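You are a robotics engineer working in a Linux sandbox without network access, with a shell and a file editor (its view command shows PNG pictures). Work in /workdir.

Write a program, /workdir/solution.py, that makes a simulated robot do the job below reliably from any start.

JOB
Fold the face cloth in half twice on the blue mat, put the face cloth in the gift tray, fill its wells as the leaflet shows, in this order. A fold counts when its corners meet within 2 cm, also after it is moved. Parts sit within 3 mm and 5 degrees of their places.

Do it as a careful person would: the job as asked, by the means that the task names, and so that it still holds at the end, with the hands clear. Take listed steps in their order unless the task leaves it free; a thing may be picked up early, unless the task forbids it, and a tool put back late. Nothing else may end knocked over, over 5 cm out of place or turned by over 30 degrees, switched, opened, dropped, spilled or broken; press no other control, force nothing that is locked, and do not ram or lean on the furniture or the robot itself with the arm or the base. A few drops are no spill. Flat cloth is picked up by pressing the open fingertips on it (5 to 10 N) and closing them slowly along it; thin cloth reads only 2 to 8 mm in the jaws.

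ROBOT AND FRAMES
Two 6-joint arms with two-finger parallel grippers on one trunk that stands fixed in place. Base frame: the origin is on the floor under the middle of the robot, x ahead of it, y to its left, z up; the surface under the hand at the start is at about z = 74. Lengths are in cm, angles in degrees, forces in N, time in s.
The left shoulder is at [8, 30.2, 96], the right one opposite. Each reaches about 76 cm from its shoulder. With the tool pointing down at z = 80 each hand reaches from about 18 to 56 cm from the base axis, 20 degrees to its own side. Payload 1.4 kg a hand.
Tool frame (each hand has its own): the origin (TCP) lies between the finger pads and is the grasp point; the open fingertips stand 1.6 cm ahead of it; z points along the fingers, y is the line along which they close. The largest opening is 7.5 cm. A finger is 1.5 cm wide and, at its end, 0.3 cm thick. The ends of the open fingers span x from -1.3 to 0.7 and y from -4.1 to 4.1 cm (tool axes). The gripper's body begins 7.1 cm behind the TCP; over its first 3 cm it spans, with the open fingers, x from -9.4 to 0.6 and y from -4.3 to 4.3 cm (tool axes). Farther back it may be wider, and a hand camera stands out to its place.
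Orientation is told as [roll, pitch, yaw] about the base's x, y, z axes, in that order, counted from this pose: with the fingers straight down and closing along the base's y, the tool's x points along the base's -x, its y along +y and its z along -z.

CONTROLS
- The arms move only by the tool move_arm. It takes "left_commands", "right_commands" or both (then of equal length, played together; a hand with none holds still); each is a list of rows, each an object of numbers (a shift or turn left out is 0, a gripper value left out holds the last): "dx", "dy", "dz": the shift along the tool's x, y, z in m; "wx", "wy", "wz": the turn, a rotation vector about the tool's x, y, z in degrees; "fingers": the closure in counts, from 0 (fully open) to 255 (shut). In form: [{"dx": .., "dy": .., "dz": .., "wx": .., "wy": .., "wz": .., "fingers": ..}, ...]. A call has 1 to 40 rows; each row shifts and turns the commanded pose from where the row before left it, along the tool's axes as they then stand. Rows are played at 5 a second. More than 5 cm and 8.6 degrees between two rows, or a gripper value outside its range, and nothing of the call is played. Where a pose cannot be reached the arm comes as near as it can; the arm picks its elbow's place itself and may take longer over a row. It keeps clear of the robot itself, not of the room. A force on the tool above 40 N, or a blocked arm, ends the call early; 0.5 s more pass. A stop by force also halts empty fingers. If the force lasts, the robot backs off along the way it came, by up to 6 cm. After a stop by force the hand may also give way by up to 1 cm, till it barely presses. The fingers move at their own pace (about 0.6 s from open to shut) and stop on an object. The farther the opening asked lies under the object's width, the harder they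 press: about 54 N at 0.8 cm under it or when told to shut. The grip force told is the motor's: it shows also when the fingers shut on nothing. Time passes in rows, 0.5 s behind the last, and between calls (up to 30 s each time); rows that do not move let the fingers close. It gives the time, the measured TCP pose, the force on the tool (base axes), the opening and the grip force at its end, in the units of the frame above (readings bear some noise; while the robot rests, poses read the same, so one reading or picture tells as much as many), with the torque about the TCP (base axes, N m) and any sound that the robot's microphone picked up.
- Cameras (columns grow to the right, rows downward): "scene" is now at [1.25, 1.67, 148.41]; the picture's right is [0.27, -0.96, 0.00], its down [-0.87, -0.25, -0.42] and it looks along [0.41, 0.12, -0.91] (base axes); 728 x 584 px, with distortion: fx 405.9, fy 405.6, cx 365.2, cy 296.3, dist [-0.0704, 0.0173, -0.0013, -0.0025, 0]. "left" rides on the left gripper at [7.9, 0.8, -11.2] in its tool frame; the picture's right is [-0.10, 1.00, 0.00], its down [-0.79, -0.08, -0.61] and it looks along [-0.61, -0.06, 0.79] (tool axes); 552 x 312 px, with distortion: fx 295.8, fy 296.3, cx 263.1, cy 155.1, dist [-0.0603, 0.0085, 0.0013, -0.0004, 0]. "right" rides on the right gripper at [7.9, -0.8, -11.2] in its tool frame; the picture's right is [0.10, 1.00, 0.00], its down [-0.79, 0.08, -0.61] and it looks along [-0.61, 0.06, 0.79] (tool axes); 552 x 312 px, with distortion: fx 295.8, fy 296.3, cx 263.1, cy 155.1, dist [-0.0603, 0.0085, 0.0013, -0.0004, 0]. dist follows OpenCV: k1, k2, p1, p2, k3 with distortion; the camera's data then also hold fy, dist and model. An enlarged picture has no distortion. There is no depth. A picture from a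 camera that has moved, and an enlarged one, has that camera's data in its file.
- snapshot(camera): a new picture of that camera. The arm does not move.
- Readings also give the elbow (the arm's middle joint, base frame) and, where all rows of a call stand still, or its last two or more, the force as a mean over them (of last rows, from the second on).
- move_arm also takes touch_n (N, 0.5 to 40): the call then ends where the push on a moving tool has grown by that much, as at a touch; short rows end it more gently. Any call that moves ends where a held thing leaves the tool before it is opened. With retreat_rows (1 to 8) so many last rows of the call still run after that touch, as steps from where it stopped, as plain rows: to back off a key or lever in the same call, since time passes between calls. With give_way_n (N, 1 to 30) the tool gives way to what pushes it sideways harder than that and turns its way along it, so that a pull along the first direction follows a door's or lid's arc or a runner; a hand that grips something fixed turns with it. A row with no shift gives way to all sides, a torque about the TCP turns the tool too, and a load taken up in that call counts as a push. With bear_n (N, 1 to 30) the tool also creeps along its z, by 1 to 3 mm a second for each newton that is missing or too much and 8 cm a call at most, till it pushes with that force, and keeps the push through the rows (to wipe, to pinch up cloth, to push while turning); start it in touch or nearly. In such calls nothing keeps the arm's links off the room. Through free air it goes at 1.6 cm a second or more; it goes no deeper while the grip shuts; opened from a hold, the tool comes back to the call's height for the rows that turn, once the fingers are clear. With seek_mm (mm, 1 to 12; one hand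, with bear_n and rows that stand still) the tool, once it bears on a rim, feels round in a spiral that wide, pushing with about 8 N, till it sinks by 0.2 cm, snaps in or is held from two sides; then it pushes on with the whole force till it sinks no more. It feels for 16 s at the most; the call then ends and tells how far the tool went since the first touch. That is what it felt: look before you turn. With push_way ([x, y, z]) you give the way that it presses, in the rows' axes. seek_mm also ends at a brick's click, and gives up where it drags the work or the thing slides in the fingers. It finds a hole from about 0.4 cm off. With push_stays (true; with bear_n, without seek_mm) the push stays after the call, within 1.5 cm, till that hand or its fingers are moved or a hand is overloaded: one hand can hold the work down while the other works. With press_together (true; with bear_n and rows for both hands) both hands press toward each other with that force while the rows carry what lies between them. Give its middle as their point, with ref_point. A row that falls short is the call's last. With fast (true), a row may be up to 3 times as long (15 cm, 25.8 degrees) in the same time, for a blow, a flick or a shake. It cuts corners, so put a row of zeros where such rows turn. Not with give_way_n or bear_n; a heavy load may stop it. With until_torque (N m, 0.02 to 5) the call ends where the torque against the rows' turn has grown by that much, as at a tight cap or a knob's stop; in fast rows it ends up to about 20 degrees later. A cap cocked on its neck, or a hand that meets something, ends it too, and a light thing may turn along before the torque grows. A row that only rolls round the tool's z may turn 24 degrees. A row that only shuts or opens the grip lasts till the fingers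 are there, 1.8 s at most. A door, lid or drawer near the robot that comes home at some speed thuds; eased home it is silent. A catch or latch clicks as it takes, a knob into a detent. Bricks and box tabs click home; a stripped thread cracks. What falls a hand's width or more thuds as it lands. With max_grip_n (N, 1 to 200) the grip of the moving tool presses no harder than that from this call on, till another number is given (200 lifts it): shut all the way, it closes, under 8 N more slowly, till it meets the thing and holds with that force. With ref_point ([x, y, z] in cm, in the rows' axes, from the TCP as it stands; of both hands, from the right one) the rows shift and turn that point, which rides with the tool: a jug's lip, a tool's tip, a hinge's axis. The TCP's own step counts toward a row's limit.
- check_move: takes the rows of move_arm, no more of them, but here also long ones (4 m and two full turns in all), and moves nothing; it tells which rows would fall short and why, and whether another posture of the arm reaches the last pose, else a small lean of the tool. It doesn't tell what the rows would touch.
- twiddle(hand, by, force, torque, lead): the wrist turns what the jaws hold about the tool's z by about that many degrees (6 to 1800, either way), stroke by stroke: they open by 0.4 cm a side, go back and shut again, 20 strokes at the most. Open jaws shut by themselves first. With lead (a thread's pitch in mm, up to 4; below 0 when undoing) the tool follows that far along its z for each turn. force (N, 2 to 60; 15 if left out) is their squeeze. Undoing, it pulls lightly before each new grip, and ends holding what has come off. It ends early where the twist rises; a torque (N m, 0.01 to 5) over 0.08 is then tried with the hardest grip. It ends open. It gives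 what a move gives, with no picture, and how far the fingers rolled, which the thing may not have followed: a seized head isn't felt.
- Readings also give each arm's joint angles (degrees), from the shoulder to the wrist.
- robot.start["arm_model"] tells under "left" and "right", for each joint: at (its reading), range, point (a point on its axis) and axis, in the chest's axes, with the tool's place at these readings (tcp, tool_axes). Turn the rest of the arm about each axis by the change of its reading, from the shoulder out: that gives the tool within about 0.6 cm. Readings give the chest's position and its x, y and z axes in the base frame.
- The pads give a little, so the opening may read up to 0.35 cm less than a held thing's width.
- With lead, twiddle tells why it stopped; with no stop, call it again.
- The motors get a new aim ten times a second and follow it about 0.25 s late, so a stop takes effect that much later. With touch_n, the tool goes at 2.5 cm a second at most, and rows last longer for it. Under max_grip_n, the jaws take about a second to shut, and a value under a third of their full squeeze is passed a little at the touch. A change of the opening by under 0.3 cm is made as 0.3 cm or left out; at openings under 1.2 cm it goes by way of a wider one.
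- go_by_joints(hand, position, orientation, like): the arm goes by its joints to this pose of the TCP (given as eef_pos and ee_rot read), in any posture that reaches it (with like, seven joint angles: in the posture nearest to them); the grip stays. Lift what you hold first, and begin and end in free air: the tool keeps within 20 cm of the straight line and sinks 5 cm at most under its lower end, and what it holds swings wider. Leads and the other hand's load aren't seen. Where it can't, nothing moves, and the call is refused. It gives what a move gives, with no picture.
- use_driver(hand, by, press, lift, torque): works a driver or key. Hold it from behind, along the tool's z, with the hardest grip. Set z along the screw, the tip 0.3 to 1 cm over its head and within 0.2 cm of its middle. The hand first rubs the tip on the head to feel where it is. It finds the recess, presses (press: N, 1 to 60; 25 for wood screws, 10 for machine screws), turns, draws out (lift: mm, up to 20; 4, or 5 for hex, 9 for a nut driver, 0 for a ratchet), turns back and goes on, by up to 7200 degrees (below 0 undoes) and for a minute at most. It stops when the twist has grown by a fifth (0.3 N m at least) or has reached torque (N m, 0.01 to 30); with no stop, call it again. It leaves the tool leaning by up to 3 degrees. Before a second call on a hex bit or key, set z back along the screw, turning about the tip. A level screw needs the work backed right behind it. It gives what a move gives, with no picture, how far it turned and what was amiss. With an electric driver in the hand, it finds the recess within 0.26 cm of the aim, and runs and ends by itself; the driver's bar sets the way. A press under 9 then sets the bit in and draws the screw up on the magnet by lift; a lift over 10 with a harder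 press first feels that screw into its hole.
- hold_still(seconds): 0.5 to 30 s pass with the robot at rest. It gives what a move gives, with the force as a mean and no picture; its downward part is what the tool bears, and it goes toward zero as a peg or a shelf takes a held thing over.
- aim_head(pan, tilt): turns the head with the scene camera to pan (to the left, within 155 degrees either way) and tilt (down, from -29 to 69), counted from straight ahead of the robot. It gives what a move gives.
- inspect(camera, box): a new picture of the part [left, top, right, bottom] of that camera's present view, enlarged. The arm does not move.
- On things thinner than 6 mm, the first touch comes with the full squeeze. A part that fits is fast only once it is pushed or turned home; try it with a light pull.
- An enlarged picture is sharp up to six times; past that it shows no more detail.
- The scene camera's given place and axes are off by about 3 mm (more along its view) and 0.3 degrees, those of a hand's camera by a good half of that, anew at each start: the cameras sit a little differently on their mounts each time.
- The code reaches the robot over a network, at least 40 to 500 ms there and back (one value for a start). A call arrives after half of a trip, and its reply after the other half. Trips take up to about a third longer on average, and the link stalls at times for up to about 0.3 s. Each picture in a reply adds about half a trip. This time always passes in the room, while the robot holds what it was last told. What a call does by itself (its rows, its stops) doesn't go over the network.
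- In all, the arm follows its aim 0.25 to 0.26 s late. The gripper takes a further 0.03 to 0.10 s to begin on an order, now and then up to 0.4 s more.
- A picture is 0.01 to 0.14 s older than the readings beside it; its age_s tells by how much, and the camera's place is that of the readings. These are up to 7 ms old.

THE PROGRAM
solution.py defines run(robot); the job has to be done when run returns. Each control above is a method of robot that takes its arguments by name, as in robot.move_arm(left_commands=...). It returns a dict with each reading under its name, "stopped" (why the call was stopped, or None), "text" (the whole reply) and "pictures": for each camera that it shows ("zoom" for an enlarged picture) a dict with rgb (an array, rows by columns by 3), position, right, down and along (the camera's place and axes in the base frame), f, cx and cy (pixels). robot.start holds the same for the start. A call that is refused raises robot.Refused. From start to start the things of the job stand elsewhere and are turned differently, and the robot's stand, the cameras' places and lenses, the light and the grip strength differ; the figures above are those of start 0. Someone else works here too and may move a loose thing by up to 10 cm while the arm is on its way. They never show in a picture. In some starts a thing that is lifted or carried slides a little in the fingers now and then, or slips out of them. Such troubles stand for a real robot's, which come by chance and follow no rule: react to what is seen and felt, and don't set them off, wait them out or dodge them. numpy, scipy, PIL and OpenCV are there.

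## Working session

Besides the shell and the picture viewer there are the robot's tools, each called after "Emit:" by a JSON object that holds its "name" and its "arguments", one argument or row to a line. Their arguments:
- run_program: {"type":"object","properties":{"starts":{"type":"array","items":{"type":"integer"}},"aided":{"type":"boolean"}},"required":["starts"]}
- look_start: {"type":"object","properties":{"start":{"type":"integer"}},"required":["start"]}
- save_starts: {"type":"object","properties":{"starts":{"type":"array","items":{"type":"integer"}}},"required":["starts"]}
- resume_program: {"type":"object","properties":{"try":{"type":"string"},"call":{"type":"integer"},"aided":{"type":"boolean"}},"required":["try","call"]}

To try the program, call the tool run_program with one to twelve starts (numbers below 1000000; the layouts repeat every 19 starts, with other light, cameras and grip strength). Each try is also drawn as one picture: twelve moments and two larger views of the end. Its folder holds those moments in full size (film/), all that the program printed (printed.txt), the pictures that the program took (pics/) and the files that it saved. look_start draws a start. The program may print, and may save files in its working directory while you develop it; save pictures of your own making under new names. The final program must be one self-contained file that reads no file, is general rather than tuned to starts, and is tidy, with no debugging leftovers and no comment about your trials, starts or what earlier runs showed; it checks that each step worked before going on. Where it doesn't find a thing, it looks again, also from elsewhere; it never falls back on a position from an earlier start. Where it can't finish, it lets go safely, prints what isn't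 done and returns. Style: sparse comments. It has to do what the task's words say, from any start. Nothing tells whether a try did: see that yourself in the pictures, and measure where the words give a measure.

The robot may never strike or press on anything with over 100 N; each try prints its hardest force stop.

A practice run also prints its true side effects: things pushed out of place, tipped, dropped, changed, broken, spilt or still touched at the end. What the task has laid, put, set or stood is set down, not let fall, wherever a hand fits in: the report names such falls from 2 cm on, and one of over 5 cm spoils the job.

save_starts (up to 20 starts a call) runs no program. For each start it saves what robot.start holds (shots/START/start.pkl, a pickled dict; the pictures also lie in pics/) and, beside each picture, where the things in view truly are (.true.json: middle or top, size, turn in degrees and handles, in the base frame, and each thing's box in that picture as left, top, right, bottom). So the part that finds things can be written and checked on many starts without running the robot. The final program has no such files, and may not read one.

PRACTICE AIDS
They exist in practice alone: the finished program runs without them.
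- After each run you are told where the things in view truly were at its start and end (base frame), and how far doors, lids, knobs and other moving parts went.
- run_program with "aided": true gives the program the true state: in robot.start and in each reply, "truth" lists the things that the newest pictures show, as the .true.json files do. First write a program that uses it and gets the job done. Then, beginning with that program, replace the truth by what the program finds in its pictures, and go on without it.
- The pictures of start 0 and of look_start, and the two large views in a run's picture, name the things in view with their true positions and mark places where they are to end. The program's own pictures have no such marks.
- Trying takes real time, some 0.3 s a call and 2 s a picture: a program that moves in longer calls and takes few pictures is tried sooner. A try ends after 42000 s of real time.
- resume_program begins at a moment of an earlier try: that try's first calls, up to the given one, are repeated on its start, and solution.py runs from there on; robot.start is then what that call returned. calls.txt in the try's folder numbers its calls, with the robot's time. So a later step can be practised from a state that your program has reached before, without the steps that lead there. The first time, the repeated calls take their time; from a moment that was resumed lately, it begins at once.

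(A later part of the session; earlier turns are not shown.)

View /workdir/pics/a.png

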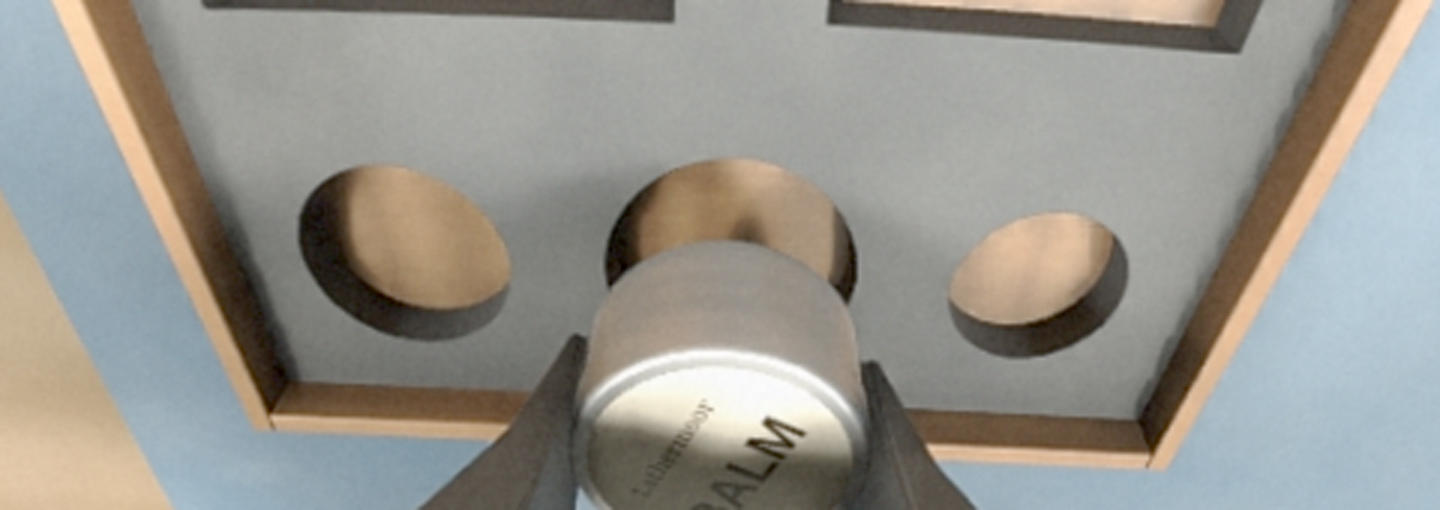

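```bash
cd /workdir; wc -l src/*.py
```

```text
  135 src/a_geom.py
   84 src/b_kin.py
  159 src/c_motion.py
  215 src/d_wood.py
   50 src/e_colour.py
  248 src/f_goods.py
  109 src/g_clothsee.py
   76 src/h_room.py
  179 src/i_worker.py
  347 src/j_cloth.py
  273 src/k_pack.py
 1875 total
```

```bash
cd /workdir; cat src/a_geom.py src/c_motion.py src/d_wood.py
```

```text
import copy
from itertools import product

import cv2
import numpy as np
from scipy import ndimage as ndi
from scipy.optimize import least_squares
from scipy.spatial.transform import Rotation

UP = np.array([0.0, 0.0, 1.0])
DOWN_POSE = np.diag([-1.0, 1.0, -1.0])


def unit(v):
    v = np.asarray(v, float)
    return v / np.maximum(np.linalg.norm(v, axis=-1, keepdims=True), 1e-9)


def dist(a, b):
    return np.linalg.norm(np.subtract(a, b), axis=-1)


def dot(a, b):
    return (a * b).sum(-1)


def wrap(angle, period=360.0):
    return (angle + period / 2) % period - period / 2


def heading(v):
    return np.degrees(np.arctan2(v[..., 1], v[..., 0]))


def way(angle):
    a = np.radians(angle)
    return np.stack([np.cos(a), np.sin(a), 0 * a], -1)


def at(xy, z):
    xy = np.asarray(xy, float)
    return np.stack(np.broadcast_arrays(xy[..., 0], xy[..., 1], z), -1)


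def grid(*ranges):
    """All combinations of these values, one a row."""
    return np.stack(np.meshgrid(*ranges, indexing='ij'), -1).reshape(-1, len(ranges)).astype(float)


def apply(R, v):
    return (R @ np.asarray(v, float)[..., None])[..., 0]


def turn(axis, angle):
    return from_rotvec(unit(axis) * np.asarray(angle, float)[..., None])


def from_rotvec(v):
    v = np.radians(v)
    if v.ndim == 1:
        return cv2.Rodrigues(v)[0]
    return Rotation.from_rotvec(v.reshape(-1, 3)).as_matrix().reshape(v.shape + (3,))


def tilt_of(R):
    return np.degrees(np.arccos(np.clip(R[..., 2, 2], -1, 1)))


def to_rotvec(R):
    return np.degrees(Rotation.from_matrix(R).as_rotvec())


def from_rpy(rpy):
    return Rotation.from_euler('xyz', rpy, degrees=True).as_matrix() @ DOWN_POSE


def to_rpy(R):
    return Rotation.from_matrix(R @ DOWN_POSE).as_euler('xyz', degrees=True)


class View:
    """A picture with its camera."""

    def __init__(self, pic):
        self.rgb = pic['rgb']
        self.pos = np.array(pic['position'], float)
        u, _, vt = np.linalg.svd(np.array([pic['right'], pic['down'], pic['along']], float).T)
        self.R = u @ vt
        self.f = np.array([pic['f'], pic.get('fy', pic['f'])], float)
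        self.c = np.array([pic['cx'], pic['cy']], float)
        self.dist = np.array(pic.get('dist', np.zeros(5)), float)
        self.h, self.w = self.rgb.shape[:2]

    def _distort(self, x, y):
        k1, k2, p1, p2, k3 = self.dist
        r2 = np.minimum(x * x + y * y, 2.0)
        k = 1 + r2 * (k1 + r2 * (k2 + r2 * k3))
        return (x * k + 2 * p1 * x * y + p2 * (r2 + 2 * x * x),
                y * k + p1 * (r2 + 2 * y * y) + 2 * p2 * x * y)

    def project(self, points):
        q = (np.asarray(points, float) - self.pos) @ self.R
        z = np.maximum(q[..., 2], 1e-3)
        x, y = q[..., 0] / z, q[..., 1] / z
        return np.stack(self._distort(x, y) if self.dist.any() else (x, y), -1) * self.f + self.c

    def holds(self, points, margin=0):
        px = self.project(points)
        ahead = (np.asarray(points, float) - self.pos) @ self.R[:, 2] > 2
        return ahead & (px >= margin).all(-1) & (px < [self.w - margin, self.h - margin]).all(-1)

    def shifted(self, x):
        """The same picture, with the camera turned by x[:3] and shifted by x[3:]."""
        view = copy.copy(self)
        view.R, view.pos = from_rotvec(x[:3]) @ self.R, self.pos + x[3:]
        return view

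    def scaled(self, factor):
        view = copy.copy(self)
        view.w, view.h = round(self.w * factor), round(self.h * factor)
        view.rgb = cv2.resize(self.rgb, (view.w, view.h), interpolation=cv2.INTER_AREA)
        ratio = np.array([view.w / self.w, view.h / self.h])
        view.f, view.c = self.f * ratio, (self.c + 0.5) * ratio - 0.5
        return view

    def rays(self, px):
        n = (np.asarray(px, float) - self.c) / self.f
        p = n.copy()
        for _ in range(6 if self.dist.any() else 0):
            p += n - np.stack(self._distort(p[..., 0], p[..., 1]), -1)
        return np.concatenate([p, np.ones_like(p[..., :1])], -1) @ self.R.T

    def on_level(self, px, z):
        d = self.rays(px)
        return self.pos + d * ((z - self.pos[2]) / np.minimum(d[..., 2], -1e-3))[..., None]


class Mishap(Exception):
    """A step did not work."""


class Hand:
    """One arm. Its joints read with constant errors, which are learnt from its camera's pictures of the tray."""
    # Joint offsets, turn and shift of the arm's base, turn and shift of the camera's mount.
    FAULT_SPREAD = np.array([0.6, 0.6, 0.7, 2.5, 2.5, 3.0] + [0.3] * 3 + [0.5] * 3 + [0.2] * 6)
    PLAY = np.array([0.25] * 3 + [0.1] * 3)

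    def __init__(self, name, start):
        self.name, self.side = name, 1 if name == 'left' else -1
        self.kin = Kinematics(start['arm_model'][name], np.array(start['chest position'], float))
        self.fault, self.looks, self.load = np.zeros(18), [], None
        self.read(start)
        self.resync()
        self.width = self.opening

    def read(self, reply):
        self.reading = np.array(reply[self.name + '_eef_pos'], float), from_rpy(reply[self.name + '_ee_rot'])
        self.opening, self.grip = float(reply[self.name + '_opening']), float(reply[self.name + '_gripper_force'])
        self.p, self.R = self.true(*self.reading, self.fault)

    def resync(self):
        self.order, self.aim = self.reading, (self.p, self.R)

    def true(self, p, R, fault):
        """Where the tool truly is when it is read at this pose."""
        _, points, axes = self.kin.chain(p, R)
        spins = [axis * offset for axis, offset in zip(axes, fault)]
        for point, spin in zip(points[::-1] + [at((40, 0), MAT_Z)], spins[::-1] + [fault[6:9]]):
            Q = from_rotvec(spin)
            p, R = point + apply(Q, p - point), Q @ R
        return p + fault[9:12], R

    def told(self, p, R, rounds=4):
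        """The pose to ask for, to get the tool truly to this one."""
        q, Q = p, R
        for _ in range(rounds):
            a, A = self.true(q, Q, self.fault)
            q, Q = q + p - a, R @ A.swapaxes(-1, -2) @ Q
        return q, Q

    def margin(self, p, R):
        return self.kin.margin(*self.told(p, R, 1))

    def camera(self, mount, reading, fault):
        p, R = self.true(*reading, fault)
        return p + R @ (mount[0] + fault[15:]), R @ from_rotvec(fault[12:15]) @ mount[1]

    def learn(self, view, covariance):
        """Takes in a picture whose camera has been put in its true place."""
        def misses(fault):
            found = [fault / self.FAULT_SPREAD]
            for view, weight in self.looks:
                p, R = self.camera(view.mount, view.reading, fault)
                found.append(weight @ np.r_[to_rotvec(R @ view.R.T), p - view.pos])
            return np.concatenate(found)
        self.looks.append((view, np.linalg.cholesky(np.linalg.inv(covariance + np.diag(self.PLAY ** 2))).T))
        self.fault = least_squares(misses, self.fault, loss='soft_l1', f_scale=2, diff_step=1e-4, max_nfev=8).x
        self.p, self.R = self.true(*self.reading, self.fault)
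        self.aim = self.true(*self.order, self.fault)

    def rows_to(self, order, count, width):
        (start, axes), rows = self.order, []
        whole = to_rotvec(axes.T @ order[1])
        for share in np.arange(1, count + 1) / count:
            p, R = self.order
            q, Q = self.kin.within_reach(start + (order[0] - start) * share, axes @ from_rotvec(whole * share))
            shift, spin = R.T @ (q - p), to_rotvec(R.T @ Q)
            shift, spin = (v * min(1, most / (np.linalg.norm(v) + 1e-9)) for v, most in ((shift, 4.95), (spin, 8.5)))
            rows.append(dict(zip(('dx', 'dy', 'dz', 'wx', 'wy', 'wz'), np.r_[(shift / 100).round(5), spin.round(2)].tolist())))
            if width != self.width:
                rows[-1]['fingers'] = counts(self.width + (width - self.width) * share)
            self.order = p + R @ shift, R @ from_rotvec(spin)
        self.width = width
        return rows


def counts(width):
    return int(round(255 * (1 - np.clip(width, 0, 7.5) / 7.5)))


class Body:
    """The robot's calls, in true poses."""

    def __init__(self, robot):
        self.robot = robot
        self.hands = self.left, self.right = Hand('left', robot.start), Hand('right', robot.start)

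    def note(self, reply):
        for hand in self.hands:
            if hand.name + '_eef_pos' in reply:
                hand.read(reply)
        return reply

    def play(self, rows, may_stop=False, **options):
        for first in range(0, max(map(len, rows.values())), 40):
            commands = {hand.name + '_commands': some[first:first + 40] for hand, some in rows.items()}
            reply = self.note(self.robot.move_arm(**commands, **options))
            stop = reply['stopped'] or next((key for key in reply if 'out of reach' in key), None)
            if stop or 'bear_n' in options:
                for hand in rows:
                    hand.resync()
            if stop and not may_stop:
                raise Mishap(stop)
            if stop:
                return stop

    def move(self, paths, step=4.3, spin=7.5, **options):
        """Straight lines through {hand: [(place, axes), ...]}, the hands in step; a third entry is the opening."""
        rows = {hand: [] for hand in paths}
        for goals in zip(*paths.values()):
            orders = [hand.told(np.asarray(goal[0], float), goal[1]) for hand, goal in zip(paths, goals)]
            count = max(max(dist(p, hand.order[0]) / step, np.linalg.norm(to_rotvec(hand.order[1].T @ R)) / spin)
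                        for hand, (p, R) in zip(paths, orders))
            for hand, goal, order in zip(paths, goals, orders):
                rows[hand] += hand.rows_to(order, max(1, int(np.ceil(count))), goal[2] if len(goal) > 2 else hand.width)
                hand.aim = np.asarray(goal[0], float), goal[1]
        return self.play(rows, **options)

    def go(self, hand, p, R=None, **options):
        return self.move({hand: [(p, hand.aim[1] if R is None else R)]}, **options)

    def stay(self, hand, count, **options):
        return self.play({hand: [{'dx': 0.0}] * count}, **options)

    def jaws(self, hands, width, **options):
        for hand in hands:
            hand.width = width
        return self.play({hand: [{'fingers': counts(width)}] for hand in hands}, **options)

    def settle(self, hands, within=0.12, rounds=3):
        """Makes up for what the soft joints leave the tools short of their aims."""
        aims = {hand: [hand.aim] for hand in hands}
        for _ in range(rounds):
            if all(dist(hand.p, hand.aim[0]) < within for hand in hands):
                break
            for hand in hands:
                hand.resync()
            self.move(aims)

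    def snap(self, hand=None):
        camera = hand.name if hand else 'scene'
        view = View(self.note(self.robot.snapshot(camera=camera))['pictures'][camera])
        if hand:
            p, R = view.reading = hand.reading
            view.mount = R.T @ (view.pos - p), R.T @ view.R
            view.pos, view.R = hand.camera(view.mount, view.reading, hand.fault)
        return view

    def zoom(self, view, points, pad=6):
        px = view.project(np.reshape(points, (-1, 3)))
        lo = np.clip(px.min(0) - pad, 0, [view.w - 20, view.h - 20])
        hi = np.clip(px.max(0) + pad, lo + 19, [view.w - 1, view.h - 1])
        box = [int(lo[0]), int(lo[1]), int(hi[0]), int(hi[1])]
        return View(self.note(self.robot.inspect(camera='scene', box=box))['pictures']['zoom'])


MAT_Z = 74.0


def rectangle(half, centre=(0, 0)):
    return np.array([[-1, -1], [1, -1], [1, 1], [-1, 1]]) * np.array(half, float) + centre


def circle(radius, centre=(0, 0), n=24):
    a = np.linspace(0, 2 * np.pi, n, endpoint=False)
    return np.c_[np.cos(a), np.sin(a)] * radius + centre


def along(polygon, gap=0.6):
    """Points on an anticlockwise polygon's sides, with the outward normals."""
    points, normals = [], []
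    for a, b in zip(polygon, np.roll(polygon, -1, 0)):
        n = max(1, int(dist(a, b) / gap))
        points.append(a + (b - a) * ((np.arange(n) + 0.5) / n)[:, None])
        normals.append(np.tile(unit([b[1] - a[1], a[0] - b[0]]), (n, 1)))
    return np.vstack(points), np.vstack(normals)


def outside_by(polygon, points):
    """How far points lie outside an anticlockwise convex polygon; below zero within."""
    sides = np.roll(polygon, -1, 0) - polygon
    sides = sides / np.maximum(np.linalg.norm(sides, axis=1), 1e-9)[:, None]
    d = np.asarray(points, float)[..., None, :2] - polygon
    return (d[..., 0] * sides[:, 1] - d[..., 1] * sides[:, 0]).max(-1)


def sample(image, px):
    px = np.asarray(px, np.float32)
    flat = px.reshape(-1, px.shape[-2], 2)
    out = cv2.remap(image, flat[..., 0], flat[..., 1], cv2.INTER_LINEAR, borderMode=cv2.BORDER_REPLICATE)
    return out.reshape(px.shape[:-1] + image.shape[2:])


class Wooden:
    """A wooden thing on the mat, known by the edges where its wood ends."""

    def __init__(self, pose):
        self.pose = np.array(pose, float)

    def world(self, points, pose=None):
        x, y, yaw = self.pose if pose is None else pose
        return np.asarray(points, float) @ turn(UP, yaw).T + [x, y, MAT_Z]

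    def local(self, points):
        return (np.asarray(points, float) - [*self.pose[:2], MAT_Z]) @ turn(UP, self.pose[2])

    def footprint(self):
        return self.world(np.c_[self.OUTLINE, np.zeros(4)])[:, :2]

    def box(self):
        return np.vstack([self.world(np.c_[self.OUTLINE, np.full(4, z)]) for z in (0, self.HEIGHT)])

    def edges(self, eye):
        """The edges seen from eye, in own axes, each with the way out of the wood."""
        p, n = along(self.OUTLINE, self.GAP)
        return np.c_[p, np.full(len(p), self.HEIGHT)], np.c_[n, np.zeros(len(n))]

    def tone(self, view, blur):
        """A picture in which this wood is lighter than what borders on it."""
        r, b = view.rgb[..., 0].astype(np.float32), view.rgb[..., 2].astype(np.float32)
        return cv2.GaussianBlur(r - self.BLUE * b, (0, 0), blur) / (cv2.GaussianBlur(r + b, (0, 0), 4 + 2 * blur) + 40)


class Board(Wooden):
    OUTLINE, HEIGHT, GAP, BLUE = rectangle((9.5, 13.5)), 0.9, 0.4, 0.3


class Tray(Wooden):
    """x points from the cloth's compartment to the wells."""
    OUTLINE, HEIGHT, GAP, BLUE = rectangle((16.5, 10.0)), 2.8, 0.8, 1.0
    FLOOR, FOAM = 0.5, 1.6
    COMPARTMENT = np.array([-6.5, 0.0, FLOOR])
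    INLAY = rectangle((6.2, 9.4), (9.7, 0))
    WELLS = {'tin': circle(2.45, (12.73, 0.15)), 'fizzer': circle(2.05, (12.73, -6.2)),
             'bottle': circle(1.75, (12.73, 6.2)), 'brush': rectangle((1.45, 3.75), (6.56, -4.7)),
             'soap': rectangle((1.35, 3.35), (6.56, 4.78))}

    def well(self, name):
        return self.world(at(self.WELLS[name].mean(0), self.FLOOR))

    def solids(self):
        walls = [rectangle((16.5, 0.3), (0, 9.7 * s)) for s in (-1, 1)] + [rectangle((0.3, 10), (u, 0)) for u in (-16.2, 3.2, 16.2)]
        parts = [at(wall, self.HEIGHT) for wall in walls] + [at(self.INLAY, self.FOAM), at(self.OUTLINE, self.FLOOR)]
        return [self.world(part) for part in parts]

    def edges(self, eye):
        def through(points, z):
            return eye[:2] + (points[:, :2] - eye[:2]) * (z - eye[2]) / (points[:, 2:] - eye[2])
        p, n = super().edges(eye)
        facing = ((eye - p) * n).sum(1) > 0.2 * eye[2]
        found = [(p, n), (p[facing] * [1, 1, 0], n[facing])]
        for hole, low, high, sign in [(w, self.FLOOR, self.FOAM, 1) for w in self.WELLS.values()] + [
                (self.INLAY, self.FOAM, self.HEIGHT, -1)]:
            p, n = along(hole)
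            for z, other in ((low, high), (high, low)):
                q = np.c_[p, np.full(len(p), z)]
                seen = outside_by(hole, through(q, other)) < -0.03
                if sign > 0:
                    seen &= outside_by(self.INLAY, through(q, self.HEIGHT)) < -0.15
                found.append((q[seen], np.c_[sign * n, np.zeros(len(n))][seen]))
        return np.vstack([f[0] for f in found]), np.vstack([f[1] for f in found])


def edge_normals(view, points, outward):
    px = view.project(points)
    t = view.project(points + 0.01 * np.cross(UP, outward)) - px
    n = np.c_[-t[:, 1], t[:, 0]] / np.maximum(np.linalg.norm(t, axis=1), 1e-9)[:, None]
    return px, n


def edge_hits(view, image, points, outward, reach, hidden=None):
    """Where the wood truly ends near each edge point: pixels, normals, and which were found."""
    px, n = edge_normals(view, points, outward)
    s = np.arange(-reach - 1, reach + 1.01, 0.5)
    fall = -np.gradient(sample(image, px[:, None] + n[:, None] * s[:, None]), axis=1)
    k = (fall * (1 - 0.3 * (s / s[-1]) ** 2))[:, 1:-1].argmax(1) + 1
    a, b, c = (fall[np.arange(len(k)), k + i] for i in (-1, 0, 1))
    shift = 0.5 * (a - c) / np.minimum(a - 2 * b + c, -1e-9)
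    hit = px + n * (s[k] + 0.5 * np.clip(shift, -1, 1))[:, None]
    seen = view.holds(points, 4)
    if hidden is not None:
        seen &= sample(hidden, px[None])[0] == 0
    return hit, n, seen & (b > 0.011) & (abs(shift) < 1), seen


def contrast(image, px, n, gap):
    return np.clip(sample(image, px - gap * n) - sample(image, px + gap * n), -0.12, 0.12)


def search_wooden(view, kind):
    """The best pose for such a thing anywhere on the table."""
    cell, low = 0.5, np.array([5.0, -55.0])
    x, y = np.meshgrid(low[0] + cell * np.arange(160), low[1] + cell * np.arange(300), indexing='ij')
    model = kind([0, 0, 0])
    plan = sample(model.tone(view, 0.8), view.project(np.stack([x, y, np.full_like(x, MAT_Z + kind.HEIGHT / 2)], -1)))
    p, n = model.edges(np.array([0, 0, 1e3]))
    slopes = [np.clip(-4 * np.gradient(cv2.GaussianBlur(plan, (0, 0), 1), axis=a), -0.15, 0.15) for a in (0, 1)]
    found = []
    for yaw in range(-90, 90, 3):
        R = turn(UP, yaw)
        cells = np.round((p @ R.T)[:, :2] / cell).astype(int) + 42
        score = 0
        for a in (0, 1):
            kernel = np.zeros((85, 85), np.float32)
            np.add.at(kernel, tuple(cells.T), (n @ R.T)[:, a])
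            score = score + cv2.filter2D(slopes[a], -1, kernel, borderType=cv2.BORDER_CONSTANT)
        i = np.unravel_index(score.argmax(), score.shape)
        found.append((float(score[i]), x[i], y[i], yaw))
    tries = [kind([px, py, yaw + flip]) for _, px, py, yaw in sorted(found)[-4:] for flip in (0, 180)]
    return max(tries, key=lambda thing: fit_wooden(view, thing, (5, 4, 3, 2)))


def fit_wooden(view, thing, reaches, hidden=None):
    """Moves the thing onto its edges in the picture; gives the share of those in sight that was found."""
    image, x = thing.tone(view, 0.8), np.r_[thing.pose, 1.0]
    for reach in reaches:
        p, n = thing.edges(thing.local(view.pos))
        hit, normal, ok, seen = edge_hits(view, image, thing.world(p * x[3]), n @ turn(UP, x[2]).T, reach, hidden)
        if ok.sum() < 20:
            return 0.0

        def misses(x):
            off = view.project(thing.world(p[ok] * x[3], x[:3])) - hit[ok]
            return np.r_[(off * normal[ok]).sum(1), 300 * (x[3] - 1)]
        x = least_squares(misses, x, loss='soft_l1' if reach > 3 else 'cauchy', max_nfev=30).x
        thing.pose = x[:3]
    return (abs(misses(x)) < 1.5).sum() / max(seen.sum(), 0.3 * len(p))


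def place_camera(view, thing, hidden, spread, prior):
    """The turn and shift of a camera that lays the thing's edges on its picture, with their covariance."""
    p, n = thing.edges(thing.local(view.pos))
    p, n = thing.world(p), n @ turn(UP, thing.pose[2]).T
    keep = view.holds(p, -30)
    p, n = p[keep], n[keep]
    if len(p) < 40:
        return None
    soft, sharp = thing.tone(view, 2.0), thing.tone(view, 0.8)
    normal = edge_normals(view, p, n)[1]
    steps = np.arange(-spread, spread + 0.01, 1.25)
    turns = np.stack(np.meshgrid(steps, steps, steps), -1).reshape(-1, 3)
    px = view.project((p - view.pos) @ from_rotvec(turns) + view.pos)
    gain = contrast(soft, px, normal, 4) * (sample(hidden, px) == 0)
    x = np.r_[turns[gain.sum(1).argmax()], 0, 0, 0]
    for reach in (12, 8, 5, 3, 2):
        hit, normal, ok, seen = edge_hits(view.shifted(x), sharp, p, n, reach, hidden)
        if ok.sum() < 30:
            return None

        def misses(x):
            return np.r_[((view.shifted(x).project(p[ok]) - hit[ok]) * normal[ok]).sum(1), x / prior]
        fit = least_squares(misses, x, loss='cauchy', f_scale=max(0.7, reach / 4), max_nfev=25)
        x = fit.x
    good = abs(fit.fun[:-6]) < 1.2
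    return x, np.linalg.inv(fit.jac.T @ fit.jac + 1e-6 * np.eye(6)), good.sum(), good.sum() / seen.sum()


def cover(view, solids, grow=0):
    """A mask of what these convex solids hide in the picture."""
    mask = np.zeros((view.h, view.w), np.uint8)
    for solid in solids:
        depth = (solid - view.pos) @ view.R[:, 2] - 3
        front, behind = solid[depth > 0], solid[depth <= 0]
        share = depth[depth > 0, None] / (depth[depth > 0, None] - depth[depth <= 0])
        cut = front[:, None] + (behind - front[:, None]) * share[..., None]
        if len(front):
            px = view.project(np.vstack([front, cut.reshape(-1, 3)]))
            cv2.fillConvexPoly(mask, cv2.convexHull(np.round(px * 8).astype(np.int32)), 1, shift=3)
    return cv2.dilate(mask, np.ones((2 * grow + 1,) * 2, np.uint8)) if grow else mask
```

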